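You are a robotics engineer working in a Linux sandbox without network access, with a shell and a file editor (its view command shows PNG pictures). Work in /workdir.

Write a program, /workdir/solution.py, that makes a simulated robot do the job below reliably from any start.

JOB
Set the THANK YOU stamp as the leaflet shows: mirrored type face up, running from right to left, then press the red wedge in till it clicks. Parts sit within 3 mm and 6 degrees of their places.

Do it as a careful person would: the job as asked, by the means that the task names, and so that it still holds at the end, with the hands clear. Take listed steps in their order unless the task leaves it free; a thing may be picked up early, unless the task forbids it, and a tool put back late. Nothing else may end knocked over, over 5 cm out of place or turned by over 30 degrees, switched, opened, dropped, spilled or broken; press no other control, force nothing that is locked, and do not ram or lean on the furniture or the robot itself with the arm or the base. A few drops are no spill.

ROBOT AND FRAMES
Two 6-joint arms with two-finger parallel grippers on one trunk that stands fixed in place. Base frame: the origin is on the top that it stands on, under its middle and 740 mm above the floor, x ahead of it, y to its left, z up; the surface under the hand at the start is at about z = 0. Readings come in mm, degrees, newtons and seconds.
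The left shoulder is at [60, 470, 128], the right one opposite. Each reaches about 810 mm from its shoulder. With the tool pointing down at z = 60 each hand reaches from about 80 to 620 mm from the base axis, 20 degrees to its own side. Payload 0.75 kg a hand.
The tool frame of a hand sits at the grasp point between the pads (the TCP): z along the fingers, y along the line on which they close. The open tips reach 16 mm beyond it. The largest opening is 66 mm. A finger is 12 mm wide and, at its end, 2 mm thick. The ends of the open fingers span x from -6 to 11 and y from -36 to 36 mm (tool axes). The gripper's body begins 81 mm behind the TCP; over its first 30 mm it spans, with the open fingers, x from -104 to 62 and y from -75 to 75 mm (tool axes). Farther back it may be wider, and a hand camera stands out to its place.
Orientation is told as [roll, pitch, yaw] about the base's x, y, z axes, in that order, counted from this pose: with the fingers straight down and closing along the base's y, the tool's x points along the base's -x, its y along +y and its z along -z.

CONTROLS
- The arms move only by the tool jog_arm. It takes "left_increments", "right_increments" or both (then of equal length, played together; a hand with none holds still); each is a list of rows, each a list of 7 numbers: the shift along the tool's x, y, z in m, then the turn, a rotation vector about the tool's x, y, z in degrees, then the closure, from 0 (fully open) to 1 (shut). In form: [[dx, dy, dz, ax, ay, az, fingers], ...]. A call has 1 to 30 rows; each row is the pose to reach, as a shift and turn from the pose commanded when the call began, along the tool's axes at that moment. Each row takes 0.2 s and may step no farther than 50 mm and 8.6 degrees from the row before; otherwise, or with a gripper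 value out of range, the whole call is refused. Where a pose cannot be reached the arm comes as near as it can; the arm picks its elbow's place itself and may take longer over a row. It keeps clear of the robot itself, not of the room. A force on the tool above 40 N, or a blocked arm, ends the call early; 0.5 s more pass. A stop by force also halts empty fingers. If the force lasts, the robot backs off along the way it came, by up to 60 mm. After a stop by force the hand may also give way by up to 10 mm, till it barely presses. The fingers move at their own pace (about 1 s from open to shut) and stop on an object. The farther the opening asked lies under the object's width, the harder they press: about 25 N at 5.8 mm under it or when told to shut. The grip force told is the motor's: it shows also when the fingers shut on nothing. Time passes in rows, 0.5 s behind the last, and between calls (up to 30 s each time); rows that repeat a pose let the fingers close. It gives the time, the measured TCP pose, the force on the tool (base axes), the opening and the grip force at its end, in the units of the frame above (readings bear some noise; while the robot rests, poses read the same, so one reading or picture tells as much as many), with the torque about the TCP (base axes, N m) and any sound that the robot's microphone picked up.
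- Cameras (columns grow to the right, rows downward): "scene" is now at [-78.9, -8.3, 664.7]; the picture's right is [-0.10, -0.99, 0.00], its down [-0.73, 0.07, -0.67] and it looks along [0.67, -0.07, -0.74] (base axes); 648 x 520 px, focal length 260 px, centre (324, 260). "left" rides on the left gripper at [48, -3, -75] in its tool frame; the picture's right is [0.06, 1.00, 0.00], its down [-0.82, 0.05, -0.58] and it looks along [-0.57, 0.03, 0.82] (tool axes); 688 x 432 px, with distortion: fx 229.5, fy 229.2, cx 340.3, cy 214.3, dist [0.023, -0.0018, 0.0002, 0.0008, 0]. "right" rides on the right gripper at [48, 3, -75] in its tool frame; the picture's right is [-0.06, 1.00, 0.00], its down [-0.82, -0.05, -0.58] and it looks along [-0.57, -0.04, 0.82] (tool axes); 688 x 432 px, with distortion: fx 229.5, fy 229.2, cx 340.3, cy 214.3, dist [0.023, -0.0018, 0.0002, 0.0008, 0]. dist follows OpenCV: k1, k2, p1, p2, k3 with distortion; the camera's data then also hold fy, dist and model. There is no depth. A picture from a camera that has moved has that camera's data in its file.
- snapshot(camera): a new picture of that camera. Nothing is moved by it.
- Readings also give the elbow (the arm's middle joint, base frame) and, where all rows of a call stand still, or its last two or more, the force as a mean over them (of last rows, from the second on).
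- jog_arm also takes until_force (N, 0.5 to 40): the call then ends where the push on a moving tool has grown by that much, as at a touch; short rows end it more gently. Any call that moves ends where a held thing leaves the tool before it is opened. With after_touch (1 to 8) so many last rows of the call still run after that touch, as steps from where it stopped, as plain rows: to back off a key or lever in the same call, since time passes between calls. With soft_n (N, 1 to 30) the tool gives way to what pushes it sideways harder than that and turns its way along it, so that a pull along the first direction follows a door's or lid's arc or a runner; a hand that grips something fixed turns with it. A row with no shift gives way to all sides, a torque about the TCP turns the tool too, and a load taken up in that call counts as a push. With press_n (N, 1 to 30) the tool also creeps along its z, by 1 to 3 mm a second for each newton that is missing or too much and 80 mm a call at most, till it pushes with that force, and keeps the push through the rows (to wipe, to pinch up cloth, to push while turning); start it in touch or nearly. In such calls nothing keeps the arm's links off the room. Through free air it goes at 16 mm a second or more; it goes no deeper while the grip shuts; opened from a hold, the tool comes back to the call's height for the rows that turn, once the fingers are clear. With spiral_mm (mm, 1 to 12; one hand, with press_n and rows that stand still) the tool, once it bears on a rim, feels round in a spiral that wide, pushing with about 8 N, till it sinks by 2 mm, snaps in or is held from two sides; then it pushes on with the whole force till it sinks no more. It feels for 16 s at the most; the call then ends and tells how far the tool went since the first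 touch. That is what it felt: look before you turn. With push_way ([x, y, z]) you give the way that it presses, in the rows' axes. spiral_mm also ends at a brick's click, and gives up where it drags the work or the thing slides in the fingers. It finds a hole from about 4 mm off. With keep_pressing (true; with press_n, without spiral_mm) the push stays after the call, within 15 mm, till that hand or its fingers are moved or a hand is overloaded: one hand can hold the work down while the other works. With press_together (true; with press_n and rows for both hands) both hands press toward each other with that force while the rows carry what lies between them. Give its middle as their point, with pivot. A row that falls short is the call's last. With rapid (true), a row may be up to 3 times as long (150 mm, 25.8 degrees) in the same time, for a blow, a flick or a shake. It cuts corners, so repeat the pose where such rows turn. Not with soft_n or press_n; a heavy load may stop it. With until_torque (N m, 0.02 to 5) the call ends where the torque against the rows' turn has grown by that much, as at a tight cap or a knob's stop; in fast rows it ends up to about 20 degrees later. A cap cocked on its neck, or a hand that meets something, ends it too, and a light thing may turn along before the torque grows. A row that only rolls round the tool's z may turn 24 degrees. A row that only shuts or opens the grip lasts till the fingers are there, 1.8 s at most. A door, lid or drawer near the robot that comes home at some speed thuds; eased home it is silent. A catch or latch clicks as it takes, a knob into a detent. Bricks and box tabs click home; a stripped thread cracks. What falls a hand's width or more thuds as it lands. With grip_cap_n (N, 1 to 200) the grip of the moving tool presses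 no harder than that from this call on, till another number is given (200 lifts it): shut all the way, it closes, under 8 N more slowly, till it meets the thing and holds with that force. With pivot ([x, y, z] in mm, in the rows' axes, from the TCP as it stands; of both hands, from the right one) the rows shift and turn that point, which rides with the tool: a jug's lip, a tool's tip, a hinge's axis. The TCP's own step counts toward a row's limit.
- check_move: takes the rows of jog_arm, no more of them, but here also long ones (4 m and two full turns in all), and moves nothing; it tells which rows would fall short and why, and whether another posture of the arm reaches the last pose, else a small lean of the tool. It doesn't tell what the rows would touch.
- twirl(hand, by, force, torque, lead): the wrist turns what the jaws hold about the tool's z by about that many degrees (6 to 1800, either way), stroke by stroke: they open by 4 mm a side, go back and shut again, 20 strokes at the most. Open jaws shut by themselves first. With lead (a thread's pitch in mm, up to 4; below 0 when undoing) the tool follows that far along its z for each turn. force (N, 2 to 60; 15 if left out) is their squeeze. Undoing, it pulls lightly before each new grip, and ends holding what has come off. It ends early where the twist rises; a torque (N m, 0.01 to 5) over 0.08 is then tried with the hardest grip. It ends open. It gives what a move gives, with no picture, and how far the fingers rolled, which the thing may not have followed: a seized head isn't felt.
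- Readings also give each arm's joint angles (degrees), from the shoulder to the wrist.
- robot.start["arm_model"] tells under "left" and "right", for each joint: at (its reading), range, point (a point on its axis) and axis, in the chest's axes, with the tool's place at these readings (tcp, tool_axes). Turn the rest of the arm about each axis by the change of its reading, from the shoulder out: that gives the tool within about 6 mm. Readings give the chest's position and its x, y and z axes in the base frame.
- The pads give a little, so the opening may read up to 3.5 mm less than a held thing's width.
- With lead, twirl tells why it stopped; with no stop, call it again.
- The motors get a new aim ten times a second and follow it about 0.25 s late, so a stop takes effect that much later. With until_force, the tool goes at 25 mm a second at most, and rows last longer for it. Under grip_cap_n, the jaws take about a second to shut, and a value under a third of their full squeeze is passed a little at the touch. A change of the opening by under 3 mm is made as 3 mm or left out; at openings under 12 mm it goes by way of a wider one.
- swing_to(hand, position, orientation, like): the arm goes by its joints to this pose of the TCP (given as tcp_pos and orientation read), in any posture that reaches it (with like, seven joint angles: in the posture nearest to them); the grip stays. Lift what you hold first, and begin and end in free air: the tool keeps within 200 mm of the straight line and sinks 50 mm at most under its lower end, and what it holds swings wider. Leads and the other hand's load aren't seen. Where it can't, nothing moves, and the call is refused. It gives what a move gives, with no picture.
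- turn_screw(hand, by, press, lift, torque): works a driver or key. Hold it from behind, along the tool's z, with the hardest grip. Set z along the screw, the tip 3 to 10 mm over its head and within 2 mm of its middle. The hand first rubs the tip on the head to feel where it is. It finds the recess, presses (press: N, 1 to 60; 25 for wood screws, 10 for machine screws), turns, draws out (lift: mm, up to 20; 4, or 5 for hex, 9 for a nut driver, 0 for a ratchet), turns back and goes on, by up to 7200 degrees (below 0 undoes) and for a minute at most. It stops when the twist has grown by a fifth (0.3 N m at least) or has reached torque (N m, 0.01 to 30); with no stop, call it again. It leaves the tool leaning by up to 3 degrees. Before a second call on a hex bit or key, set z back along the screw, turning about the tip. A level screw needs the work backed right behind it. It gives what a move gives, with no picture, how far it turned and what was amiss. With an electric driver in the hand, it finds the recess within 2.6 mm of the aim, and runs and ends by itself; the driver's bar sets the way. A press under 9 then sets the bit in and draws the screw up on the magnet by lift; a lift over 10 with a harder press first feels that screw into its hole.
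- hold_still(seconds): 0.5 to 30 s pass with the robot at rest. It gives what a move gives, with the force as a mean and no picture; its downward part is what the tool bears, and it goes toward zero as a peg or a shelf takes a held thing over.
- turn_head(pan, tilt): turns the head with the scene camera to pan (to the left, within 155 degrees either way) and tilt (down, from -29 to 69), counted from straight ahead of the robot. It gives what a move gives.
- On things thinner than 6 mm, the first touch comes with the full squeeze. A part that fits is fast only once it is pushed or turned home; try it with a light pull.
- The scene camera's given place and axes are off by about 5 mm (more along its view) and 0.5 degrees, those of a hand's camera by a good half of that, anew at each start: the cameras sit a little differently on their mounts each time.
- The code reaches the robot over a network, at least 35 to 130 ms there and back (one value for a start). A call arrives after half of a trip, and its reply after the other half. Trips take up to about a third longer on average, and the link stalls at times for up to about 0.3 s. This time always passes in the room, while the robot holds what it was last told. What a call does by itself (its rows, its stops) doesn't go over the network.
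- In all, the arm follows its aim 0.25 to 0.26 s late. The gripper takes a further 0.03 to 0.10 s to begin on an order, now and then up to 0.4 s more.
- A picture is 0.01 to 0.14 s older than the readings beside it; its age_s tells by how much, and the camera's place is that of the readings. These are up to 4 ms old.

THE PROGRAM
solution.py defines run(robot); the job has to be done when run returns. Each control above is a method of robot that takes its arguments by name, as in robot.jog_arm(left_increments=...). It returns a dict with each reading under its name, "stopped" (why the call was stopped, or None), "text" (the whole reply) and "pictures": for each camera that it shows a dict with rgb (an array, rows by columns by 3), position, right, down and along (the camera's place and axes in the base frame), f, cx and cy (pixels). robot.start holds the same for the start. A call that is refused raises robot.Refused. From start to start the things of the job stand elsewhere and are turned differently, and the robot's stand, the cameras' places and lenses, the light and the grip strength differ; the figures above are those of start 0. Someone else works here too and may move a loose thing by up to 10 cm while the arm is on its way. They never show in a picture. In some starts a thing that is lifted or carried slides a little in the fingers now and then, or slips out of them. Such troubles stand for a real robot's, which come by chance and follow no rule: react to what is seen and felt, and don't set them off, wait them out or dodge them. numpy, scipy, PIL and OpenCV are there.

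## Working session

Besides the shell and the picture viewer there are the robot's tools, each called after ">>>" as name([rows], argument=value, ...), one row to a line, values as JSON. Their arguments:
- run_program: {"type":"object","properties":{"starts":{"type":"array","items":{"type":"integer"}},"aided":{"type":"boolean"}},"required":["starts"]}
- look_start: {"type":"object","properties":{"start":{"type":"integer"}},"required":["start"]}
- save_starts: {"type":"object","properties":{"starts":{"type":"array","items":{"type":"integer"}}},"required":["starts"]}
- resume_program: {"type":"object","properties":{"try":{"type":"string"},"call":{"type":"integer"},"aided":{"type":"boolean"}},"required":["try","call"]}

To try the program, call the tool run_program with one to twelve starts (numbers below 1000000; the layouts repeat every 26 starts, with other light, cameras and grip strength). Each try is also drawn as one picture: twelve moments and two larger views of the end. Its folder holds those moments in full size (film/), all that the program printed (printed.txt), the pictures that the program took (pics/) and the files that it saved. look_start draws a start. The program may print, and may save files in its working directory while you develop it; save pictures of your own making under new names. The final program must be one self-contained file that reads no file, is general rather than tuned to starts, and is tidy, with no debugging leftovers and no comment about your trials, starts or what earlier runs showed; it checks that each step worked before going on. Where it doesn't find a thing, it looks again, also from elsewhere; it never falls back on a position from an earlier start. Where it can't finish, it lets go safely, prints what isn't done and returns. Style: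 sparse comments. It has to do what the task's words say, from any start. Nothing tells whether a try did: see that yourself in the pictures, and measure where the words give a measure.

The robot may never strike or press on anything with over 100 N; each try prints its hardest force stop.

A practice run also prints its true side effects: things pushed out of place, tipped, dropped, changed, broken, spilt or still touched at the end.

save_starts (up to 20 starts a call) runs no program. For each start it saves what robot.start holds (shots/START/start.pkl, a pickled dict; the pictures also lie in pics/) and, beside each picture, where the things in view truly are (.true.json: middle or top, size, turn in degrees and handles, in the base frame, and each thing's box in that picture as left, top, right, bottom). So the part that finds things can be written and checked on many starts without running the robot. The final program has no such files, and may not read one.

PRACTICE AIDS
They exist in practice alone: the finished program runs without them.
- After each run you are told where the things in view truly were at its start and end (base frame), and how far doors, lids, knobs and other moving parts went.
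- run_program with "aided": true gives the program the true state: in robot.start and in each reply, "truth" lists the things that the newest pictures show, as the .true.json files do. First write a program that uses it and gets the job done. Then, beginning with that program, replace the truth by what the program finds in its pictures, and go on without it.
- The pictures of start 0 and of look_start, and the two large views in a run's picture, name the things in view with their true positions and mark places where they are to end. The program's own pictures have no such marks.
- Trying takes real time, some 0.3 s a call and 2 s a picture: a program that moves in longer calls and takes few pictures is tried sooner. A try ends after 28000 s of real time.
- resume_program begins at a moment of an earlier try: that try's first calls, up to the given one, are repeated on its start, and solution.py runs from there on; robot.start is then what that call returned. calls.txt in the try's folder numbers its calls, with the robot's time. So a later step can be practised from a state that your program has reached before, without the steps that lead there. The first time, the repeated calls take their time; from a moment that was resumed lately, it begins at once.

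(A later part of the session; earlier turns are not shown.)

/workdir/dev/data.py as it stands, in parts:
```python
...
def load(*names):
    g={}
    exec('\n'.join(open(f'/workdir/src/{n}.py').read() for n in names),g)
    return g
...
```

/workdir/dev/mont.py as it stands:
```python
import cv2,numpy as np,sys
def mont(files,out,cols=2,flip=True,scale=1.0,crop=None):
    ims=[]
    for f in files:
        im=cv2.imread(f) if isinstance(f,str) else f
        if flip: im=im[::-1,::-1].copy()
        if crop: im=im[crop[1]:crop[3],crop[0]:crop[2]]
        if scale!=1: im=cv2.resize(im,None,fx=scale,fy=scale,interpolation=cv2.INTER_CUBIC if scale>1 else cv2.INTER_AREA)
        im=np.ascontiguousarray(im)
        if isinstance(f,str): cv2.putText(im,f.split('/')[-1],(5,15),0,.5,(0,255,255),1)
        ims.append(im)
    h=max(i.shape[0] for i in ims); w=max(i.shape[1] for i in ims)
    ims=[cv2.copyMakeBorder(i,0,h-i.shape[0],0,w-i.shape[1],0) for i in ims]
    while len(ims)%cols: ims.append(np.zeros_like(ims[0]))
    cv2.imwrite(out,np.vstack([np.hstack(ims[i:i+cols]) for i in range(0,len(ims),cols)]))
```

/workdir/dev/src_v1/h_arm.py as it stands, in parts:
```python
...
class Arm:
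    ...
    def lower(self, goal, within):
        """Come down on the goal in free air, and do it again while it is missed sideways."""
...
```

```bash
cd /workdir && cat src/i_plan.py src/j_job.py
```

```text
# Planning: which hand takes a part how, and where it sets it down

GRIP_ANGLES = [a + 90 * k for k in range(4) for a in (0, 12, 24, 40, 45, 50, 66, 78)]
SPOTS = [(x, y) for x in (-54, 66) for y in (-90, -45, 0, 45, 90)] + [(x, y) for x in (-40, 15, 70) for y in (-165, 165)]
STANCE_RANKS = ((0,), (1, 4), (2, 5), (3,))
HALF_TURN = pose(turn_z(np.pi))
HOVER, SPARE = 45, 7


def slot(name):
    before = sum(WIDTHS[n] for n in ROW[:ROW.index(name)])
    y = before + WIDTHS[name] / 2 - CHANNEL_END if name != "wedge" else CHANNEL_END - 8
    return pose(turn_z(-np.pi / 2), (0, y, CHANNEL_FLOOR + SHAPES[name].half[2]))


def all_grips():
    """(closing axis, tool pose) in a part's frame; grips from the top keep a little to the row's open end."""
    out = []
    for k, start in ((1, -EZ), (0, -EZ), (2, -EX)):
        for y, angle in itertools.product((np.eye(3)[k], -np.eye(3)[k]), GRIP_ANGLES):
            z = rot(np.eye(3)[k] * rad(angle)) @ start
            top = z[2] ** 2
            tip = (1.5 - 3.5 * top) * z - 2 * EX * top ** 2 * (k == 1)
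            out.append((k, tip_at(np.array([np.cross(y, z), y, z]).T, tip)))
    return out


GRIPS = all_grips()


def lean_cost(T):
    lean = math.degrees(math.acos(max(-1, min(1, -T[2, 2]))))
    return (lean / 22) ** 2 if lean < 53 else np.inf


def tight_cost(clearance):
    return 1.5 / (clearance + 0.5) if clearance > 0 else np.inf


@dataclass(eq=False)
class Move:
    arm: Arm
    grip: np.ndarray
    span: float
    cost: float
    key: tuple = ()
    opening: float = 0.0
    target: np.ndarray = None
    final: bool = False


class Planner:
    def __init__(self, arms, shape, room, failed):
        self.arms, self.shape, self.room, self.failed = arms, shape, room, failed
        self.flips = (HERE, HALF_TURN)[:1 + shape.twofold]
        self.staged = {}

    def take_cost(self, move, T):
        """What the pick costs for its tightness; sets the opening."""
        tool = T @ move.grip
        costs = {}
        for spare, penalty in ((12, 0), (7, 0.7), (4.5, 2)):
            clearance = min(move.arm.clearance(backed(tool, d), move.span + spare, self.room) for d in (0, 9, 20, HOVER))
            costs[spare] = tight_cost(clearance) + penalty
            if clearance > 1.5:
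                break
        move.opening = move.span + min(costs, key=costs.get)
        return min(costs.values())

    def put_cost(self, arm, tool, span):
        cost = lean_cost(tool) + max(arm.strain(tool), arm.strain(shifted(tool, 50 * EZ)))
        if cost < np.inf:
            cost += tight_cost(min(arm.clearance(shifted(tool, h * EZ), span + extra, self.room)
                                   for h, extra in ((0, 0), (0, SPARE), (12, SPARE), (40, SPARE))))
        return cost

    def reach_cost(self, move, T):
        tool = T @ move.grip
        cost = lean_cost(tool)
        if cost < np.inf:
            cost += max(map(move.arm.strain, (tool, backed(tool, HOVER), raised(tool, 70))))
        return cost + 3 * self.failed.count(move.key)

    def moves(self):
        for (f, flip), arm, (g, (k, G)) in itertools.product(enumerate(self.flips), self.arms, enumerate(GRIPS)):
            yield flip, k, Move(arm, flip @ G, 2 * self.shape.half[k], k == 2, (self.shape.name, arm.side, f, g))

    def endings(self):
        """The grips with which the part can be set in its slot."""
        out = []
        for flip, k, move in self.moves():
            target = slot(self.shape.name) @ flip
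            if k == 1 and lean_cost(target @ move.grip) < 1.5:
                cost = self.put_cost(move.arm, target @ move.grip, move.span)
                out.append(replace(move, cost=cost, target=target, final=True))
        return [move for move in out if move.cost < np.inf]

    def direct(self, T):
        best = None
        for cost, move in sorted(((m.cost + self.reach_cost(m, T), m) for m in self.endings), key=lambda o: o[0]):
            if cost < (best.cost if best else np.inf):
                move = replace(move)
                move.cost = cost + self.take_cost(move, T) + self.roll_cost(move, T, move.target)
                best = move if move.cost < (best.cost if best else np.inf) else best
        return best

    @staticmethod
    def roll_cost(move, A, B):
        return 0.3 * abs(move.arm.joints(A @ move.grip)[5] - move.arm.joints(B @ move.grip)[5])

    def stages(self, rank):
        """The free poses of this rank on the board, with a guess of what the next move will cost from there."""
        if rank not in self.staged:
            spots = [p for p in SPOTS if self.room.distance(np.array([[*p, 33.0]]), 40)[0] > 23]
            poses = [pose(turn_z(rad(a)) @ R, (*p, BOARD_TOP - (self.shape.corners @ R[2]).min()))
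                     for R in (STANCES[i] for i in STANCE_RANKS[rank]) for p in spots for a in range(0, 360, 30)]
            onward = self.endings if rank == 0 else [
                m for flip, k, m in self.moves() if flip is HERE and abs(m.grip[2, 2] - (-1, 1)[rank == 3] * 0.707) < 0.01]
            costs = [min((m.cost + self.reach_cost(m, T) + (self.roll_cost(m, T, m.target) if m.final else 0)
                          for m in onward), default=np.inf) + 0.5 * (abs(T[1, 3]) > 100) for T in poses]
            self.staged[rank] = [(cost, T) for cost, T in zip(costs, poses) if cost < np.inf]
        return self.staged[rank]

    def aside(self, takes, ranks=4):
        """The cheapest way to set the part on the board, as upright as can be, so that it can be taken on from there."""
        for rank in range(ranks):
            options = []
            for move, (cost, T) in itertools.product(takes, self.stages(rank)):
                if T[2, :3] @ move.grip[:3, 2] < -0.6 and abs(T[2, :3] @ move.grip[:3, 1]) < 0.2:
                    tool = T @ move.grip
                    options.append((cost + move.cost + 4, lean_cost(tool) + move.arm.strain(tool), move, T))
            best, useful = None, {}
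            for cost, guess, move, T in sorted(options, key=lambda o: o[0] + o[1]):
                if cost + guess >= (best.cost - 1 if best else np.inf):
                    break
                cost += self.put_cost(move.arm, T @ move.grip, move.span)
                if cost < (best.cost if best else np.inf):
                    if id(T) not in useful and len(useful) < (12 if rank else 60):
                        useful[id(T)] = self.aside(self.takes(T), rank) if rank else self.direct(T)
                    best = replace(move, cost=cost, target=T) if useful.get(id(T)) else best
            if best:
                return replace(best, cost=best.cost + 30 * rank)
        return None

    def takes(self, T):
        out = []
        for flip, k, move in self.moves():
            move.cost += self.reach_cost(move, T)
            if flip is HERE and move.cost < np.inf:
                move.cost += self.take_cost(move, T)
                out.append(move)
        return [move for move in out if move.cost < np.inf]

    def plan(self, T):
        direct = self.direct(T)
        if direct and direct.cost < 6:
            return direct
        return min(filter(None, (direct, self.aside(self.takes(T)))), key=lambda m: m.cost, default=None)


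# The job

HEAD_POSES = ((0, 55), (20, 50), (-20, 50), (0, 68))


class Stuck(Exception):
    """The job can't be finished."""


def off_slot(part):
    """How far the part is from its slot: mm along the board's axes, and degrees."""
    gaps = [gap(part.T, slot(part.name) @ flip) for flip in (HERE, HALF_TURN)[:1 + part.shape.twofold]]
    return gaps[0][:3], math.degrees(min(norm(g[3:]) for g in gaps))


def is_set(part):
    shift, angle = off_slot(part)
    if part.name == "wedge":
        return abs(shift[0]) < 2.5 and abs(shift[1]) < 4 and shift[2] < 9 and angle < 15
    return bool(np.all(np.abs(shift) < (1.8, 2.4, 1.8))) and angle < 4.5


def in_holder(p):
    return abs(p[0]) < 24 and abs(p[1]) < 102


def shows_well(view, p):
    d = view.cam[:3, 3] - p
    round_it = p + np.array(list(itertools.product((-17, 17), (-17, 17), (-10, 14))))
    return norm(d) < 220 and d[2] > 0.6 * norm(d) and view.sees(view.pixels(round_it)).all()


class Job:
    def __init__(self, robot):
        self.robot = robot
        self.calibration = Calibration()
        self.arms = [Arm(robot, side, self.calibration) for side in SIDES]
        self.parts, self.blanks, self.empty, self.failed = {}, [], [], []
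        self.board = self.leaflet = self.first_overview = None
        self.clicked = False

    def picture(self, camera):
        return View(self.robot.snapshot(camera=camera)["pictures"][camera])

    def solids(self, without=None):
        return [p.solid for p in self.parts.values() if p.name != without]

    def standing(self, boxes):
        back = inv(self.calibration.board())
        return [(back @ T, corners) for T, corners in boxes]

    def room(self, without=None):
        blanks = [(pose(p=p), box((-18, 18), (-18, 18), (-20, 16))) for p in self.blanks]
        return Solids([TABLE, *FIXTURES, *self.leaflet, *self.standing(MAST + STANDS), *self.solids(without), *blanks])

    # Looking

    def get_ready(self):
        start = self.robot.start
        for arm in self.arms:
            views = [View(start["pictures"][arm.side])]
            told = inv(read_pose(start, arm.side)) @ views[0].cam
            arm.swing(parking(arm.side))
            arm.parked = True
            arm.mount = find_mount([*views, self.picture(arm.side)], arm.width, told)

    def overview(self):
        for pan, tilt in ((None, None), *HEAD_POSES):
            if tilt is not None:
                self.robot.turn_head(pan=pan, tilt=tilt)
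                self.first_overview = None
            view = self.picture("scene")
            board = find_board(view)
            if board is not None:
                view.cam = inv(board) @ view.cam
                foot = find_leaflet(view)
                if foot is not None:
                    break
        else:
            raise Stuck("the board and the leaflet weren't found")
        if self.board is None or norm(gap(board, self.board)[:2]) > 10 or norm(gap(board, self.board)[3:]) > rad(3):
            self.calibration.place_board(board)
            self.board, self.parts, self.empty = board, {}, []
            for arm in self.arms:
                arm.calibrated = False
        self.leaflet = leaflet_solids(foot)
        overview = Overview(view, board, self.leaflet + self.standing(STANDS), self.first_overview)
        self.first_overview = self.first_overview or overview
        return overview

    def use(self, arm):
        """Get the other arm out of the way and, the first time, learn this one's errors over the holder."""
        for other in self.arms:
            if other is not arm:
                other.park(self.room())
        s, good = -arm.chain.sign, 0
        for azimuth, lean, p in ((180, 0, (0, 60, 95)), (100, 15, (0, 70, 80)), (140, 0, (-20, 110, 120)),
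                                 (200, 10, (0, 90, 140))):
            T = tip_at(facing(s * azimuth, lean), np.array(p) * [1, s, 1])
            if not arm.calibrated and arm.strain(T) < np.inf:
                arm.travel(T, self.room(), OPEN)
                good += self.look(arm).placed
                arm.calibrated = good == 2
        if not arm.calibrated:
            raise Mishap("the holder doesn't show in the hand's camera")

    def look(self, arm):
        view = self.picture(arm.side)
        mask_fingers(view, arm.mount, arm.width)
        held = [(arm.tool() @ arm.load[1], arm.load[0].box)] if arm.load else []
        self.calibration.board_may_have_moved(0.15)
        view.placed = self.calibration.correct(arm.side, arm.q, view, arm.mount, self.solids() + held)
        return view

    def look_at(self, p, shots=()):
        """A picture of the place from a side that the shots don't show, or None."""
        before = [(v.cam[:3, 3] - p) / norm(v.cam[:3, 3] - p) for v in shots]
        angles = ((48, 25), (42, 8), (30, 0)) if shots else ((12, 0), (25, 15))
        options = []
        for arm, azimuth, (zenith, lean) in itertools.product(self.arms, range(0, 360, 30), angles):
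            way, R = turn_z(rad(azimuth)) @ turn_y(rad(zenith)) @ EZ, facing(azimuth, lean)
            to_tip = R @ (TIP - arm.mount[:3, 3])
            T = tip_at(R, p + way * max((64 - p[2] - to_tip[2]) / way[2], 0 if shots else 185) + to_tip)
            cost = arm.strain(T) + 0.4 * abs(arm.joints(T) - arm.q).max() + arm.parked + 0.04 * (48 - zenith) * bool(shots)
            options.append((cost + sum(9 * math.exp(-3 * norm(way - d) ** 2) for d in before), arm, T))
        room = self.room()
        for cost, arm, T in sorted(options, key=lambda o: o[0]):
            if cost < 10 and arm.clearance(T, OPEN, room) > 6:
                self.use(arm)
                arm.travel(T, room, OPEN)
                return self.look(arm)
        return None

    def examine(self, seed, views):
        """Find out what lies at the seed, from the views so far and from new ones."""
        others = self.solids()
        shots = sorted((v for v in views if shows_well(v, seed)), key=lambda v: -norm(v.cam[:3, 3] - seed))[-1:]
        part, read = None, 0
        for _ in range(7):
            if read == len(shots):
                view = self.look_at(seed, shots)
                if view is None:
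                    break
                shots.append(view)
                views.append(view)
            read = len(shots)
            part = part or read_letter(shots[-1], seed, others)
            if part and read == 1 and part.flat and part.T[2, 2] > 0.9:
                return part
            if read > 1:
                if part:
                    part = part.again(shots, others, 2.5, 8, 10).again(shots, others).settled(others)
                    part = part if part.sure() else None
                elif "wedge" not in self.parts:
                    part = match_outline([SHAPES["wedge"]], shots, seed, others)
                if part:
                    return part
                if max(colour_blob(v, seed, sign, others)[1] for v in shots for sign in (1, -1)) < 60:
                    self.empty.append(seed)
                    return None
        unknown = [SHAPES[n] for n in ROW[:-1] if n not in self.parts]
        return part or (match_outline(unknown, shots[-3:], seed, others) if unknown and shots else None)

    def explain(self, seeds_left):
        """Examine seeds till each has been looked at; seeds_left leaves out what known parts explain."""
        views, done = [], []
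        while len(self.parts) < len(SHAPES) and len(done) < 40:
            seeds = [s for s in seeds_left() if all(norm((s - d)[:2]) > 12 for d in done + self.empty)]
            if not seeds:
                break
            seed = min(seeds, key=lambda s: norm(s - done[-1])) if done else seeds[0]
            done.append(seed)
            part = self.examine(seed, views)
            if part:
                self.parts[part.name] = part
        known = [p.place for p in self.parts.values()] + self.empty
        self.blanks += [s for s in done if all(norm((s - p)[:2]) > 20 for p in known)]

    def survey(self, wanted):
        for arm in self.arms:
            if not arm.parked:
                arm.park(self.room())
        overview = self.overview()
        self.parts = {n: p for n, p in self.parts.items() if overview.shows(p) or in_holder(p.place)}
        self.blanks = []
        for least in (0.45, 0.2):
            if least > 0.4 or wanted not in self.parts:
                self.explain(lambda: overview.seeds(self.solids(), least))

    def find_again(self, part, view):
        """Refit a known part in a new view; forget it if it is no longer there."""
        others = self.solids(part.name)
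        seen = part.again([view], others, 2.5, 4, 10).again([view], others)
        if seen.sure():
            both = seen.again([*part.views[-2:], view], others)
            seen = (both if both.quality > 0.9 * min(seen.quality, part.quality) else seen).settled(others)
        else:
            seen = read_letter(view, part.place, others)
        self.parts.pop(part.name, None)
        if seen:
            self.parts[seen.name] = seen
        return self.parts.get(part.name)

    def check_row(self, view):
        for part in [p for p in self.parts.values() if in_holder(p.place)]:
            if shows_well(view, part.place):
                part.views = []
                self.find_again(part, view)

    # Handling

    def take(self, part, move):
        arm = move.arm
        self.use(arm)
        arm.travel(backed(part.T @ move.grip, HOVER), self.room(), move.opening)
        seen = self.find_again(part, self.look(arm))
        if seen is None:
            raise Mishap("the part is no longer there")
        planner = Planner(self.arms, part.shape, self.room(part.name), [])
        if norm(gap(seen.T, part.T) / np.r_[[6] * 3, [rad(12)] * 3]) > 1 or planner.take_cost(move, seen.T) == np.inf:
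            return False
        tool = seen.T @ move.grip
        arm.follow(line(arm.tool(), backed(tool, 30), 14), move.opening)
        arm.lower(backed(tool, 17), 1.2)
        arm.go(tool, 8)
        self.failed.append(move.key)
        del self.parts[part.name]
        if norm(arm.miss(tool)) > 4:
            raise Mishap("the fingers didn't get round the part")
        held = inv(arm.tool()) @ seen.T
        arm.grip(0)
        if not -4.5 < arm.width - move.span < 2:
            raise Mishap("the grip missed")
        held[1, 3] = 0
        arm.load = part.shape, pose(inv(move.grip)[:3, :3], held[:3, 3])
        self.failed.pop()
        return True

    def see_load(self, arm):
        """Measure how the part sits between the fingers."""
        view = self.look(arm)
        shape, held = arm.load
        tool = view.cam @ inv(arm.mount)
        B = twists_in(pose(held[:3, :3]), spread([2.5, 0.5, 2.5], [1.2, 6, 1.2]))
        part = Part(shape, [view], tool @ held, B, [], 20)
        part = Part(shape, [view], part.T, 0.7 * B, [])
        if part.sure():
            arm.load = shape, inv(tool) @ part.T
        return part.sure()

    def let_go(self, arm):
        shape, held = arm.load
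        T = arm.tool() @ held
        arm.grip(arm.width + 1 + SPARE)
        arm.load = None
        self.calibration.board_may_have_moved(0.5)
        arm.go(shifted(arm.tool(), 42 * EZ))
        view = self.look(arm)
        self.find_again(Part(shape, [view], T, spread(2, 3), self.solids()), view)
        return view

    def set_aside(self, arm, target):
        arm.travel(shifted(target, 20 * EZ) @ inv(arm.load[1]), self.room())
        self.see_load(arm)
        tool = target @ inv(arm.load[1])
        arm.lower(shifted(tool, 7 * EZ), 3)
        arm.go(shifted(tool, -1.2 * EZ), 5)
        self.let_go(arm)

    def set_in_row(self, arm, target):
        shape = arm.load[0]
        beside = EY * (0 if not shape.typed else 5)

        def tool(offset):
            return shifted(target, offset) @ inv(arm.load[1])
        arm.travel(tool(beside + 32 * EZ), self.room())
        for height in (29, 13):
            if not self.see_load(arm) or arm.clearance(tool(0 * EZ), arm.width + SPARE, self.room()) < -1:
                raise Mishap("the part sits badly in the fingers")
            arm.lower(tool(beside + (height if height < 20 else 16) * EZ), 1.5 if height > 20 else 0.8)
        arm.go(tool(beside), 6)
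        if arm.miss(tool(beside))[2] > (2.5 if shape.typed else 8):
            raise Mishap("the part doesn't go in")
        if shape.typed:
            arm.go(tool(-1.5 * EY), 4)
        self.check_row(self.let_go(arm))

    def shift(self, name):
        """Take the part one move nearer to its slot."""
        part = self.parts[name]
        move = Planner(self.arms, part.shape, self.room(name), self.failed).plan(part.T)
        if move is None:
            raise Stuck(f"no grip reaches the {name}")
        if self.take(part, move):
            (self.set_in_row if move.final else self.set_aside)(move.arm, move.target)

    def press_wedge(self):
        wedge, room = self.parts["wedge"], self.room("wedge")
        top = apply(wedge.T, wedge.shape.half * EZ)
        options = [(arm, tip_at(facing(azimuth, lean), top))
                   for arm in self.arms for azimuth in range(0, 360, 45) for lean in (-12, 0, 12, 24)]
        arm, tool = min(options, key=lambda o: o[0].strain(o[1]) + lean_cost(o[1])
                        + tight_cost(o[0].clearance(shifted(o[1], (CHANNEL_FLOOR + 21 - top[2]) * EZ), 0, room)))
        self.use(arm)
        arm.travel(shifted(tool, 20 * EZ), self.room(), 0)
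        arm.lower(shifted(tool, 4 * EZ), 1)
        arm.go(shifted(tool, -1 * EZ), 4)
        arm.send([arm.aim] * 15, press_n=30, push_way=(-tool[2, :3]).tolist())
        self.clicked = self.clicked or "click" in arm.reply["text"].lower()
        self.calibration.board_may_have_moved(1)
        arm.go(shifted(arm.tool(), 45 * EZ))
        arm.grip(OPEN)
        self.check_row(self.look(arm))

    def recover(self):
        for arm in self.arms:
            if not arm.parked:
                if arm.load and arm.width < 8:
                    arm.load = None
                if not arm.load:
                    arm.grip(min(OPEN, max(arm.width, arm.opening) + 4))
                arm.go(raised(arm.tool(), 66))
                if arm.load:
                    self.see_load(arm)
                    shape, held = arm.load
                    move = Planner(self.arms, shape, self.room(), []).aside([Move(arm, inv(held), arm.width, 0)])
                    if move is None:
                        raise Stuck(f"there is no place to set the {shape.name} down")
                    self.set_aside(arm, move.target)

    def next_part(self):
        return next((n for n in ROW if n not in self.parts or not is_set(self.parts[n])), None)

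    def work(self):
        self.get_ready()
        surveyed, trouble = None, False
        for _ in range(60):
            try:
                if trouble:
                    self.recover()
                    trouble, surveyed = False, None
                name = self.next_part()
                if name is None and self.clicked:
                    return
                if name is None:
                    self.press_wedge()
                elif name != surveyed or name not in self.parts:
                    self.survey(name)
                    surveyed = name
                    if name not in self.parts:
                        raise Stuck(f"the {name} wasn't found")
                else:
                    self.shift(name)
            except Mishap:
                trouble = True
        raise Stuck("too many steps went wrong")


def run(robot):
    job = Job(robot)
    try:
        job.work()
    except Stuck as why:
        print("Not done:", why)
    for arm in job.arms:
        arm.park(job.room())
```

```bash
cd /workdir && cat dev/tail.py dev/nv.sh dev/replay.py dev/ol.py dev/x_wedge.py
```

```text
# ---- development harness ----
import pickle, time, traceback
np.set_printoptions(precision=1, suppress=True, linewidth=200)
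LOG, NOTES, TRUTH, CLOCK, OFFLINE, LIMIT = [], [], {}, [0.0], False, dict(mishaps=3, time=330)
def note(*a):
    NOTES.append('%3d %5.1f ' % (len(LOG), CLOCK[0]) + ' '.join(str(x) for x in a))
def tname(n):
    n = n.replace('letter ', '').replace(' block', '').replace('locking ', '').replace('stamp ', '').replace('type ', '')
    return n.upper() if len(n) == 1 else n
class Recorder:
    def __init__(self, robot):
        self._r = robot; self.start = robot.start; self.Refused = robot.Refused; self._truth(robot.start)
    def _truth(self, r):
        for t in r.get('truth') or []: TRUTH[tname(t['name'])] = t
    def __getattr__(self, name):
        def call(**kw):
            if sum('MISHAP' in n for n in NOTES) > LIMIT['mishaps'] or CLOCK[0] > LIMIT['time']: raise TimeoutError('dev limit')
            try: r = getattr(self._r, name)(**kw)
            except self._r.Refused as e:
                note('REFUSED', name, e); LOG.append((name, kw, 'refused')); raise
            self._truth(r); CLOCK[0] = r.get('time', CLOCK[0])
            LOG.append((name, kw, {**r, 'pictures': {c: {k: v for k, v in p.items() if k != 'rgb'} for c, p in r.get('pictures', {}).items()}}))
            extra = [l for l in r.get('text', '').split('\n') if name != 'snapshot' and not l.startswith(('left_', 'right_', 'chest', 'head', 'time')) and 'joints allow' not in l]
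            if extra or r.get('stopped'): note('TEXT', name, r.get('stopped'), extra)
            return r
        return call
def true_at(name):
    if name not in TRUTH or 'holder' not in TRUTH: return None
    h, t = TRUTH['holder'], TRUTH[name]; H = pose(turn_z(rad(h['yaw'] + 90)), [*h['centre'][:2], 0])
    return apply(inv(H), [*t['centre'][:2], np.mean(t['foot_top_z'])]), t['yaw'] - h['yaw'] - 90, t['tilt']
def show(x):
    if isinstance(x, Part):
        t = true_at(x.name); s = '<%s %s yaw%.0f tilt%.0f %s m%.2f q%.2f n%d' % (x.name, x.place.round(1), math.degrees(math.atan2(x.T[1, 0], x.T[0, 0])), math.degrees(math.acos(min(1, x.T[2, 2]))), 'flat' * int(x.flat), x.match or 0, x.quality, len(x.views))
        return s + ('' if t is None else ' | err %s yaw%.0f tilt%.0f' % ((x.place - t[0]).round(1), (t[1] + 180) % 360 - 180, t[2])) + '>'
    if isinstance(x, Move): return '<%s %s cost%.1f open%.0f %s %s>' % (x.arm.side, x.key, x.cost, x.opening, 'FINAL' if x.final else 'aside', show(x.target))
    if isinstance(x, Arm): return x.side
    if isinstance(x, View): return 'view%s%s' % (x.cam[:3, 3].round(0), '' if getattr(x, 'placed', True) else ' UNPLACED')
    if isinstance(x, np.ndarray) and x.shape == (4, 4): return '%s az%.0f lean%.0f' % (x[:3, 3].round(1), math.degrees(math.atan2(x[1, 0], x[0, 0])), math.degrees(math.acos(min(1, abs(x[2, 2])))))
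    if isinstance(x, np.ndarray): return str(x.round(1))
    if isinstance(x, (list, Solids)) or callable(x): return ''
    return str(x)
def trace(cls, name, after=None, before=False):
    f = getattr(cls, name)
    def g(self, *a, **k):
        t = time.process_time()
        if before: note('>', name, *map(show, a))
        try: r = f(self, *a, **k)
        except Mishap as e:
            if not hasattr(e, 'told'): note('MISHAP', name, e); e.told = True
            raise
        if not before or r is not None: note('  ' * (cls is Arm) + name, *map(show, a), '->', show(r), after(self, *a) if after else '', '(%.1fs)' % (time.process_time() - t) if time.process_time() - t > .7 else '')
        return r
    setattr(cls, name, g)
def dgap(A, B): return (gap(A, B) * [1, 1, 1, 57.3, 57.3, 57.3]).round(1)
for n in ('travel', 'go', 'lower'): trace(Arm, n, lambda s, T, *a: 'miss %s rot %s F%s' % (s.miss(T).round(1), dgap(s.tool(), T)[3:], s.reply[s.side + '_wrist_force']))
trace(Arm, 'grip', lambda s, *a: s.width)
for n in ('examine', 'find_again', 'look_at'): trace(Job, n)
for n in ('take', 'survey', 'set_aside', 'set_in_row', 'press_wedge', 'recover'): trace(Job, n, before=True)
_see = Job.see_load
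def see(self, arm):
    old = arm.load[1]; r = _see(self, arm); n = arm.load[0].name; t = true_at(n)
    note('see_load', r, dgap(arm.load[1], old), '' if t is None else 'err %s' % ((arm.tool() @ arm.load[1])[:3, 3] - t[0]).round(1)); return r
Job.see_load = see
_look = Job.look
def look(self, arm):
    old = arm.tool(); v = _look(self, arm); g = dgap(v.cam @ inv(arm.mount), old)
    if not v.placed or np.abs(g).max() > .7: note('  look', v.placed, g)
    return v
Job.look = look
trace(Planner, 'plan')
_run = run
def run(robot):
    t = time.time()
    try: _run(Recorder(robot))
    except Exception: note(traceback.format_exc()); print(traceback.format_exc()[-200:])
    print('calls', len(LOG), 'sim %.0f' % CLOCK[0], 'real %.0f' % (time.time() - t), 'cpu %.0f' % time.process_time(), 'mishaps', [n[:3] + n[16:60] for n in NOTES if 'MISHAP' in n][:8])
    if not OFFLINE:
        open('notes.txt', 'w').write('\n'.join(NOTES) + '\n'); pickle.dump(dict(log=LOG, start=robot.start), open('log.pkl', 'wb'))
#!/bin/bash
# nv.sh run from to [pattern]
grep -v "joints allow" runs/$1/notes.txt | awk -v a=${2:-0} -v b=${3:-9999} '$1>=a && $1<=b' | grep -E "${4:-.}" | sed -E 's/ -> None//; s/ +/ /g; s/\[ /[/g; s/ \]/]/g; s/^ ?([0-9]+ [0-9.]+) find_again <[^>]*> /\1 again /; s/^ ?([0-9]+ [0-9.]+) take .* -> /\1 took /; s/rot \[[^]]*\]//' | cut -c1-${W:-200}
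"""replay.py RUN [solution]: feed a try's logged replies to its program; saves the calibrated views."""
import sys,pickle,cv2,numpy as np,types,os
import glob
def files(run):
    log=pickle.load(open(f'/workdir/runs/{run}/log.pkl','rb'))['log']
    F=sorted(glob.glob(f'/workdir/runs/{run}/pics/*.png'),key=lambda f:int(os.path.basename(f).split('_')[0]))[3:]
    calls=[i+1 for i,l in enumerate(log) if l[2]!='refused' and l[2]['pictures']]
    assert len(calls)==len(F),(len(calls),len(F))
    return dict(zip(calls,F))
class Robot:
    class Refused(Exception): pass
    def __init__(s,run):
        s.run=run; d=pickle.load(open(f'/workdir/runs/{run}/log.pkl','rb')); s.log=d['log']; s.start=d['start']; s.i=0; s.files=files(run)
    def __getattr__(s,name):
        def call(**kw):
            if s.i>=len(s.log) or s.log[s.i][0]!=name: raise TimeoutError('replay ends at %d'%s.i)
            r=s.log[s.i][2]; s.i+=1
            if r=='refused': raise s.Refused('refused')
            r=dict(r); r['pictures']={c:{**p,'rgb':cv2.imread(s.files[s.i])[:,:,::-1].copy()} for c,p in r['pictures'].items()}
            return r
        return call
def replay(run,sol=None):
    m=types.ModuleType('sol'); sys.modules['sol']=m; G=m.__dict__
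    exec(open(sol or f'/workdir/runs/{run}/solution.py').read(),G); G['OFFLINE']=True
    out=[]; look=G['Job'].look
    def spy(self,arm):
        v=look(self,arm); n=len(G['LOG'])
        out.append(dict(call=n,file=self.robot._r.files[n],side=arm.side,cam=v.cam,mount=arm.mount,width=arm.width,placed=v.placed,focal=v.focal,centre=v.centre,dist=v.dist,
             truth={k:G['true_at'](k) for k in G['TRUTH']},load=arm.load and (arm.load[0].name,arm.load[1]),parts={k:p.T for k,p in self.parts.items()}))
        return v
    G['Job'].look=spy
    G['run'](Robot(run))
    return G,out
if __name__=='__main__':
    for run in sys.argv[1:]:
        G,out=replay(run); pickle.dump(out,open(f'/workdir/runs/{run}/views.pkl','wb')); print(run,len(out))
"""Offline lib: current src + calibrated views of runs."""
import sys,types,glob,pickle,time,os
_m=types.ModuleType('sol'); sys.modules['sol']=_m
exec(compile(''.join(open(f).read() for f in sorted(glob.glob('/workdir/src/*.py'))),'SRC','exec'),_m.__dict__)
globals().update({k:v for k,v in _m.__dict__.items() if not k.startswith('__')})
from mont import mont
np.set_printoptions(precision=1,suppress=True,linewidth=170)
deg=lambda g:g*[1,1,1,57.3,57.3,57.3]
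def views(run,calls=None):
    out={}
    for d in pickle.load(open(f'/workdir/runs/{run}/views.pkl','rb')):
        if calls and d['call'] not in calls: continue
        v=View.__new__(View); v.__dict__.update(d); v.img=cv2.imread(d['file'])[:,:,::-1].astype(np.float32); v.clear=np.ones(v.img.shape[:2],np.uint8)
        mask_fingers(v,v.mount,v.width); out[d['call']]=v
    return out
def crop(v,p,marks=(),size=260,half=26,text=''):
    c=v.pixels(np.array(p,float)); r=half*v.focal[0]/apply(inv(v.cam),p)[2]; k=size/(2*r)
    up=v.pixels(np.array(p,float)+EZ)-c; s=-1 if up[1]>0.05 else 1
    A=np.array([[s*k,0,size/2-s*k*c[0]],[0,s*k,size/2-s*k*c[1]]]); im=cv2.warpAffine((255*(v.img[:,:,::-1]/255)**.75).astype(np.uint8),A,(size,size),flags=cv2.INTER_CUBIC)
    for P,col in zip(marks,((0,255,0),(255,0,255),(255,255,0))):
        for u in (v.pixels(P) if len(P) else ()): cv2.circle(im,tuple(np.rint(A@[*u,1]).astype(int)),1,col,-1)
    cv2.putText(im,text,(3,13),0,.45,(0,255,255),1)
    return im
def dots(v,shape,T,others=()): return apply(T,shape.edges(v,T,others)[:,:3])
def sheet(ims,cols=5): mont(ims,'/workdir/dev/a.png',cols=cols,flip=False)
def sp(x):
    if x is None: return 'None'
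    return '<%s %s tilt%.0f %s m%.2f q%.2f n%.0f c%.2f>'%(x.name,x.place.round(1),math.degrees(math.acos(min(1,x.T[2,2]))),'flat'*int(x.flat),x.match or 0,x.quality,x.mass,x.colour)
Job.next_part = lambda self: None if 'wedge' in self.parts and is_set(self.parts['wedge']) else 'wedge'
_pw = Job.press_wedge
def pw(self):
    self.n = getattr(self, 'n', 0) + 1
    if self.n > 2: raise TimeoutError('pressed twice')
    _pw(self)
Job.press_wedge = pw
LIMIT.update(time=260, mishaps=2)
```

View /workdir/start0/pics/000_scene.png

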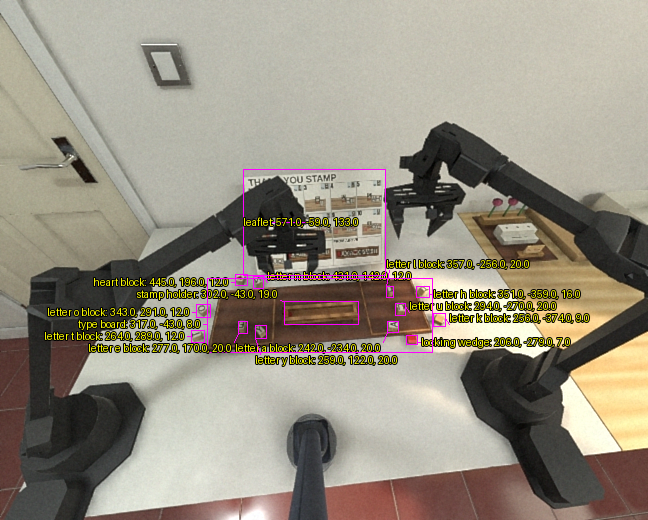

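```bash
cd /workdir && ls; ls runs; ls dev; cat dev/x_stiff.py; cat dev/mock.py; cat dev/truth.py
```

```text
build.sh
dev
pics
runs
shots
solution.py
src
start0
003_start3
004_start0
005_start0
006_start1
006_start14
006_start20
006_start4
007_start11
007_start16
007_start2
007_start7
008_start3
008_start9
009_start1
009_start14
009_start4
010_start1
010_start14
010_start20
010_start4
011_start13
011_start7
011_start8
012_start13
012_start8
a.png
b.png
boardT.pkl
boardba.py
boardfit.py
cam.py
col.pkl
data.py
dim.py
fingers.py
fits006.pkl
fr1.py
fr2.py
fr3.py
fr4.py
fr5.py
fr6.py
fr7.py
glyph.py
kin.py
kinerr.py
kinerr2.py
kinrows.pkl
leaf.py
lib0.py
lib1.py
mock.py
mont.py
mounts.pkl
nv.sh
o1
o1.txt
o2
o2.txt
off.py
ol.py
replay.py
scenes0.png
scenes12.png
scenes18.png
scenes24.png
scenes6.png
src_v1
stiff.pkl
stiff.py
stiff2.py
stiff3.py
t1.py
t10.py
t11.py
t12.py
t2.py
t3.py
t4.py
t5.py
t6.py
t7.py
t8.py
t9.py
tail.py
touch.py
tp.py
truth.py
views006.pkl
x_stiff.py
x_wedge.py
def work(self):
    self.get_ready(); self.overview(); out = []
    try:
        for arm in self.arms:
            self.use(arm); s = -arm.chain.sign
            for p, az, lean in (((-54, 84 * s, 8), 0, 0), ((66, 84 * s, 8), 90 * s, 0), ((-54, -20 * s, 8), -90 * s, 15), ((66, 0, 8), 180, -15)):
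                T = tip_at(facing(az, lean), np.array(p, float))
                if arm.strain(T) > 3 or arm.clearance(shifted(T, 6 * EZ), 0, self.room()) < 0: continue
                arm.travel(shifted(T, 20 * EZ), self.room(), 0); self.look(arm)
                arm.lower(shifted(T, 4 * EZ), 2); arm.go(T, 4)
                A, q0 = arm.aim, arm.q
                for d in ((0, 0, 0), (0, 0, -5), (0, 0, -10), (0, 0, -15), (3, 0, -15), (0, 3, -15), (-3, 0, -15), (0, -3, -15), (0, 0, -15), (0, 0, -7), (0, 0, 0)):
                    arm.send(line(arm.aim, shifted(A, np.array(d, float)), 3)); r = arm.reply
                    out.append((arm.side, p, d, arm.chain.inverse(arm.aim), arm.q, r[arm.side + '_wrist_force'], r[arm.side + '_wrist_torque']))
                arm.go(shifted(T, 60 * EZ))
    finally: pickle.dump(out, open('stiff.pkl', 'wb'))
    arm.grip(OPEN)
Job.work = work
import glob,sys,time,types,pickle
exec(''.join(open(f).read() for f in sorted(glob.glob('/workdir/src/*.py'))))
from truth import truth,short
np.set_printoptions(precision=1,suppress=True,linewidth=170)
def nm(name):
    n=short(name); return n.upper() if len(n)==1 else n
class Mock:
    def __init__(s):
        s.cmd={k:parking(k) for k in SIDES}; s.w={k:66 for k in SIDES}; s.start=s.reply(); s.rows=0
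    def reply(s):
        r=dict(stopped=None,text='')
        for k in SIDES:
            c=Chain(k); q=c.inverse(s.cmd[k]); T=c.forward(q+c.friction(q)[0])
            r[k+'_tcp_pos']=T[:3,3]; r[k+'_orientation']=Rotation.from_matrix(T[:3,:3]@DOWN).as_euler('xyz',degrees=True); r[k+'_gripper_width']=s.w[k]
        return r
def fake(name,T):
    p=Part.__new__(Part); p.name=name; p.shape=SHAPES[name]; p.T=T; return p
def setup(s,rng):
    tr={nm(k):t for k,t in truth(s).items()}; h=tr['holder']; H=pose(turn_z(rad(h['yaw']+90)),[*h['centre'][:2],0])
    job=Job(Mock()); job.calibration.place_board(H); L=tr['leaflet']
    job.leaflet=leaflet_solids(inv(H)@pose(turn_z(rad(L['yaw']+90)),[*L['centre'][:2],0])@pose(p=(-96.5,0,0)))
    for n,t in tr.items():
        if n in SHAPES:
            c=apply(inv(H),[*t['centre'][:2],np.mean(t['foot_top_z'])]); R=turn_z(rad(t['yaw']-h['yaw']-90))
            if t['tilt']>80: R=turn_z(rng.random()*6.3)@STANCES[rng.choice([1,4])]
            elif t['tilt']:
                d=c[:2]-np.clip(c[:2],[-74,-294],[104,294]); d=d/norm(d) if norm(d) else np.array([1.,0])
                R=rot(np.cross(EZ,[*d,0])*rad(t['tilt']))@R
            job.parts[n]=fake(n,pose(R,c))
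    return job
def put(arm,T): arm.q=arm.joints(T)
if __name__=='__main__':
  for s in map(int,sys.argv[1:]):
    job=setup(s,np.random.default_rng(s)); out=[]; t0=time.time(); worst=0
    for n in ROW:
        txt=n+':'
        for k in range(4):
            p=job.parts[n]; t=time.time(); m=Planner(job.arms,p.shape,job.room(n),[]).plan(p.T); worst=max(worst,time.time()-t)
            if m is None: txt+='NONE'; break
            a=m.arm; lean=lambda T:round(math.degrees(math.acos(min(1,-T[2,2]))))
            txt+='%s%d/%d(%.0f)'%(a.side[0],lean(p.T@m.grip),lean(m.target@m.grip),m.cost)
            try:
                a.q=a.chain.inverse(parking(a.side)); a.route(backed(p.T@m.grip,HOVER),job.room(),m.opening); put(a,p.T@m.grip); a.load=p.shape,inv(m.grip); del job.parts[n]
                a.route(shifted(m.target,(32 if m.final else 20)*EZ)@m.grip,job.room(),m.span); a.load=None; put(a,shifted(m.target@m.grip,42*EZ)); job.parts[n]=fake(n,m.target)
                a.route(parking(a.side) if 0 else job.calibration.tool(a.side,a.chain.inverse(parking(a.side))),job.room(),66)
            except Mishap: txt+='NOWAY'; a.load=None
            job.parts[n]=fake(n,m.target)
            if m.final: break
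        job.parts[n]=fake(n,slot(n)); out.append(txt)
    print(s,' '.join(out),'%.0fs max %.1f'%(time.time()-t0,worst),flush=True)
import json
def truth(s):
    d={}
    for c in ['scene','left','right']:
        t=json.load(open(f'/workdir/shots/{s}/pics/000_{c}.true.json'))
        for o in t['things']:
            d[o['name']]=o
    return d
def short(n): return n.replace('letter ','').replace(' block','').replace('locking ','').replace('stamp ','').replace('type ','')
```

```bash
cd /workdir && W=330 dev/nv.sh 010_start20 176 198; echo; W=260 dev/nv.sh 010_start14 55 64; echo;  grep -h TEXT runs/01*/notes.txt | sed -E 's/^ *[0-9]+ +[0-9.]+ //' | cut -c1-420 | sed -E 's/[0-9]+(\.[0-9]+)?/N/g' | sort | uniq -c | sort -rn | head -20
```

```text
177 268.8 plan [0.1 -65.4 30.1] az90 lean4 -> <right ('H', 'right', 1, 32) cost2.6 open36 FINAL [0. -67. 32.5] az90 lean0> 
177 268.8 > take <H [0.1 -65.4 30.1] yaw90 tilt4 m0.89 q0.75 n1 | err [-0.7 0.8 -2.4] yaw-90 tilt0> <right ('H', 'right', 1, 32) cost2.6 open36 FINAL [0. -67. 32.5] az90 lean0>
178 274.3 travel [0.5 -63.2 93.4] az-90 lean4 36.0 miss [-2.8 0.9 0.9]  F[0.3, 1.0, 2.6] 
179 274.3 again view[-3. -110. 163.] -> <H [0.2 -66.7 32.5] yaw90 tilt0 flat m0.93 q0.64 n2 | err [-0.6 -0.4 -0.] yaw-90 tilt0> 
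181 276.9 lower [0.2 -60.2 67.5] az-90 lean0 1.2 miss [1.1 0.2 0.5]  F[-0.1, -0.2, 2.8] 
182 278.4 go [0.2 -60.2 50.5] az-90 lean0 8 miss [-0.2 -0.3 -0.9]  F[-2.1, -4.9, 0.9] 
183 279.6 grip 0 22.9 
183 279.6 took True 
183 279.6 > set_in_row right [0. -67. 32.5] az90 lean0
184 282.1 travel [0. -55.8 81.6] az-90 lean0 miss [1.2 -1.1 -0.7]  F[-1.8, -2.1, 1.4] 
185 282.1 see_load True [-0.4 -0. -2.3 0.2 -0.2 0.2] err [-0.8 0.2 1.6]
189 288.2 lower [0. -56.2 63.2] az-90 lean0 1.5 miss [1.6 1.9 6.8]  F[-0.1, -3.9, 27.2] 
190 288.2 see_load True [0.3 -0. -1.7 -0.9 -3.8 -0.1] err [-0.1 0.3 1.4]
190 288.2 MISHAP set_in_row the part sits badly in the fingers
190 288.2 > recover
191 289.5 go [1.6 -54.7 82.1] az-90 lean1 miss [-1. -1. -9.5]  F[-2.7, -5.7, -1.6] 
192 289.5 see_load True [-0. 0. -0.1 -0.3 -0.3 -0.1] err [-0.1 0.5 1.]
192 289.5 > set_aside right [-54. -45. 20.5] az-120 lean0
194 296.9 MISHAP travel the arm fell short
194 296.9 > recover
195 298.3 go [-59.7 -54.8 81.8] az60 lean3 miss [-1.7 -2. -19.9]  F[0.0, 2.5, -4.3] 
196 298.3 see_load True [0.1 0. -0. 0.2 0.8 0.1] err [0.5 1.2 1.2]
196 298.3 > set_aside right [-54. -45. 20.5] az-120 lean0
197 301.2 MISHAP travel the arm fell short
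197 301.2 > recover
197 301.2 Traceback (most recent call last):

 55 130.3 travel [-16.2 -175.5 125.] az-150 lean0 66.0 miss [0.3 -1.1 -0.8]  F[-0.3, -0.7, 1.9] 
 56 130.3 look_at [-27.5 -178.8 20.5] -> view[-61. -198. 201.] 
 57 135.7 travel [-30.3 -136.2 80.4] az90 lean25 66.0 miss [0.3 0.4 0.4]  F[0.7, 0.9, 2.1] 
 58 135.7 look_at [-27.5 -178.8 20.5] -> view[-27. -59. 129.] 
 58 135.7 examine [-27.5 -178.8 20.5] -> <wedge [-23.4 -179.2 15.] yaw73 tilt90 flat m0.00 q0.48 n2 | err [0.6 -0.2 0.] yaw22 tilt90> (1.4s)
 58 135.7 examine [-27.5 -253.2 20.5] -> <K [-23.8 -254.1 20.5] yaw31 tilt0 flat m0.94 q0.83 n1 | err [0.2 -0.1 0.] yaw31 tilt0> 
 59 139.8 travel [-38.5 -314. 119.2] az90 lean15 66.0 miss [0.9 0.2 0.3]  F[0.5, 0.3, 3.1] 
 60 139.8 look_at [-35.6 -324.2 12.5] -> view[-35. -246. 180.] 
 60 139.8 examine [-35.6 -324.2 12.5] -> <A [-33. -328.4 12.5] yaw-60 tilt0 flat m0.94 q0.62 n1 | err [-0. -0.4 -0.] yaw-60 tilt0> 
 60 139.8 examine [44.8 -321.7 12.5] -> <H [48. -329.2 12.5] yaw92 tilt0 flat m0.95 q0.69 n1 | err [0. -0.2 0.] yaw92 tilt0> 
 60 139.8 examine [90. -306.6 12.5] -> <U [100.9 -315.6 12.5] yaw64 tilt0 flat m0.95 q0.60 n1 | err [-0.1 -0.6 -0.] yaw65 tilt0> 
 61 142.2 travel [46.7 -219.9 125.] az90 lean0 66.0 miss [-0. 0.6 0.6]  F[0.5, 1.3, 3.1] 
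 62 142.2 look_at [49.5 -208.6 20.5] -> view[49. -170. 202.] 
 62 142.2 examine [49.5 -208.6 20.5] -> <L [55.1 -213.4 20.5] yaw-87 tilt0 flat m0.92 q0.74 n1 | err [0.1 -0.4 0.] yaw-87 tilt0> 
 62 142.2 MISHAP travel no free way
 62 142.2 > recover
 63 143.2 grip 66.0 66.1 
 64 144.4 go [46.6 -219.5 125.3] az90 lean0 miss [0.3 -0.3 -0.1]  F[-1.7, -0.7, -1.1] 
 64 144.4 > survey T

    238 TEXT jog_arm None ["right joints allow a turn about the tool's z of: [N, -N]"]
    203 TEXT jog_arm None ["left joints allow a turn about the tool's z of: [N, -N]"]
     18 TEXT jog_arm None ["right joints allow a turn about the tool's z of: [N, -N]", 'stops so far: N, the hardest at N N']
      6 TEXT jog_arm None ["left joints allow a turn about the tool's z of: [N, -N]", 'stops so far: N, the hardest at N N']
      1 TEXT swing_to None ['stops so far: N, the hardest at N N']
      1 TEXT jog_arm stopped in row N (right hand): the force on the tool passed its limit at N N (the readings are from after the stop); the commanded pose is now the measured one ["right joints allow a turn about the tool's z of: [N, -N]", 'stops so far: N, the hardest at N N', 'stopped in row N (right hand): the force on the tool passed its limit at N N (the readings are from after the stop); the commanded pose 
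      1 TEXT jog_arm stopped in row N (left hand): the force on the tool passed its limit at N N (the readings are from after the stop); the commanded pose is now the measured one ['stops so far: N, the hardest at N N', 'stopped in row N (left hand): the force on the tool passed its limit at N N (the readings are from after the stop); the commanded pose is now the measured one']
```

```bash
cd /workdir && cat > dev/lg.py <<'EOF'
import pickle,sys,numpy as np
np.set_printoptions(precision=1,suppress=True,linewidth=200)
d=pickle.load(open(f'/workdir/runs/{sys.argv[1]}/log.pkl','rb'))['log']
for i in range(int(sys.argv[2]),int(sys.argv[3])+1):
    n,kw,r=d[i-1]
    if n=='snapshot' or r=='refused': print(i,n,r if r=='refused' else ''); continue
    s='left' if 'left_increments' in kw or kw.get('hand')=='left' else 'right'
    rows=kw.get(s+'_increments')
    print(i,n,s[0],'t%.1f'%r['time'],(len(rows),np.array(rows[-1])*[1e3,1e3,1e3,1,1,1,1]) if rows else '',r[s+'_tcp_pos'],'F',r[s+'_wrist_force'],'w',r[s+'_gripper_width'],(r['stopped'] or '')[:70],[l for l in r['text'].split('\n') if 'sound' in l.lower() or 'heard' in l.lower()])
EOF
python dev/lg.py 010_start20 184 197; grep -h "TEXT.*stopped" runs/01*/notes.txt | cut -c1-30; grep -l "TEXT.*stopped" runs/01*/notes.txt
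```

```text
184 jog_arm r t282.1 (9, array([ -2.8,   1.6, -31.2,   0.4,   0.1,   0.2,   1. ])) [248.2, -11.0, 80.8] F [-1.8, -2.1, 1.4] w 22.9  []
185 snapshot 
186 jog_arm r t283.4 (3, array([-1.5,  1.5, 17.8, -0.5,  0.2, -0.6,  1. ])) [248.5, -9.1, 72.3] F [1.2, -1.3, 15.2] w 22.9  []
187 jog_arm r t285.0 (5, array([ 0.5,  0.4,  5.5, -0.1,  0.3,  0.6,  1. ])) [248.6, -9.0, 72.1] F [-0.8, -5.0, 16.8] w 22.9  []
188 jog_arm r t286.6 (5, array([ 0.8, -0.9,  5.4,  0.3,  0.6, -0.7,  1. ])) [248.7, -8.5, 72.3] F [-1.6, -7.1, 22.5] w 22.9  []
189 jog_arm r t288.2 (5, array([ 0.8,  0.7,  5.5, -0.6,  0.3,  0.5,  1. ])) [249.0, -8.7, 69.9] F [-0.1, -3.9, 27.2] w 22.9  []
190 snapshot 
191 jog_arm r t289.5 (3, array([ -2.9,  -0.2, -33.6,   0.5,  -2.4,  -0.2,   1. ])) [247.9, -9.3, 72.5] F [-2.7, -5.7, -1.6] w 22.9  []
192 snapshot 
193 jog_arm r t295.7 (25, array([   0.6,   58. ,    8.9,    4.1,    1.3, -150.1,    1. ])) [190.4, 4.4, 60.2] F [2.2, 7.1, -1.7] w 22.8  []
194 jog_arm r t296.9 (3, array([-2.6,  2.3, 42.1, -0.8, -1.4,  0.6,  1. ])) [190.8, 3.7, 33.4] F [-0.6, 0.0, 3.8] w 22.8  []
195 jog_arm r t298.3 (4, array([ -0.5,  -3.5, -47.4,   0.5,   0.1,  -0.7,   1. ])) [188.6, 2.8, 61.6] F [0.0, 2.5, -4.3] w 22.8  []
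196 snapshot 
197 jog_arm r t301.2 (9, array([ 1.6,  5.4, 47.1, -0.7, -0.9,  0.9,  1. ])) [191.0, 3.4, 33.9] F [0.3, 0.4, 4.9] w 22.8  []
132 230.1 TEXT jog_arm stopped
 17  22.7 TEXT jog_arm stopped
runs/010_start4/notes.txt
runs/012_start8/notes.txt
```

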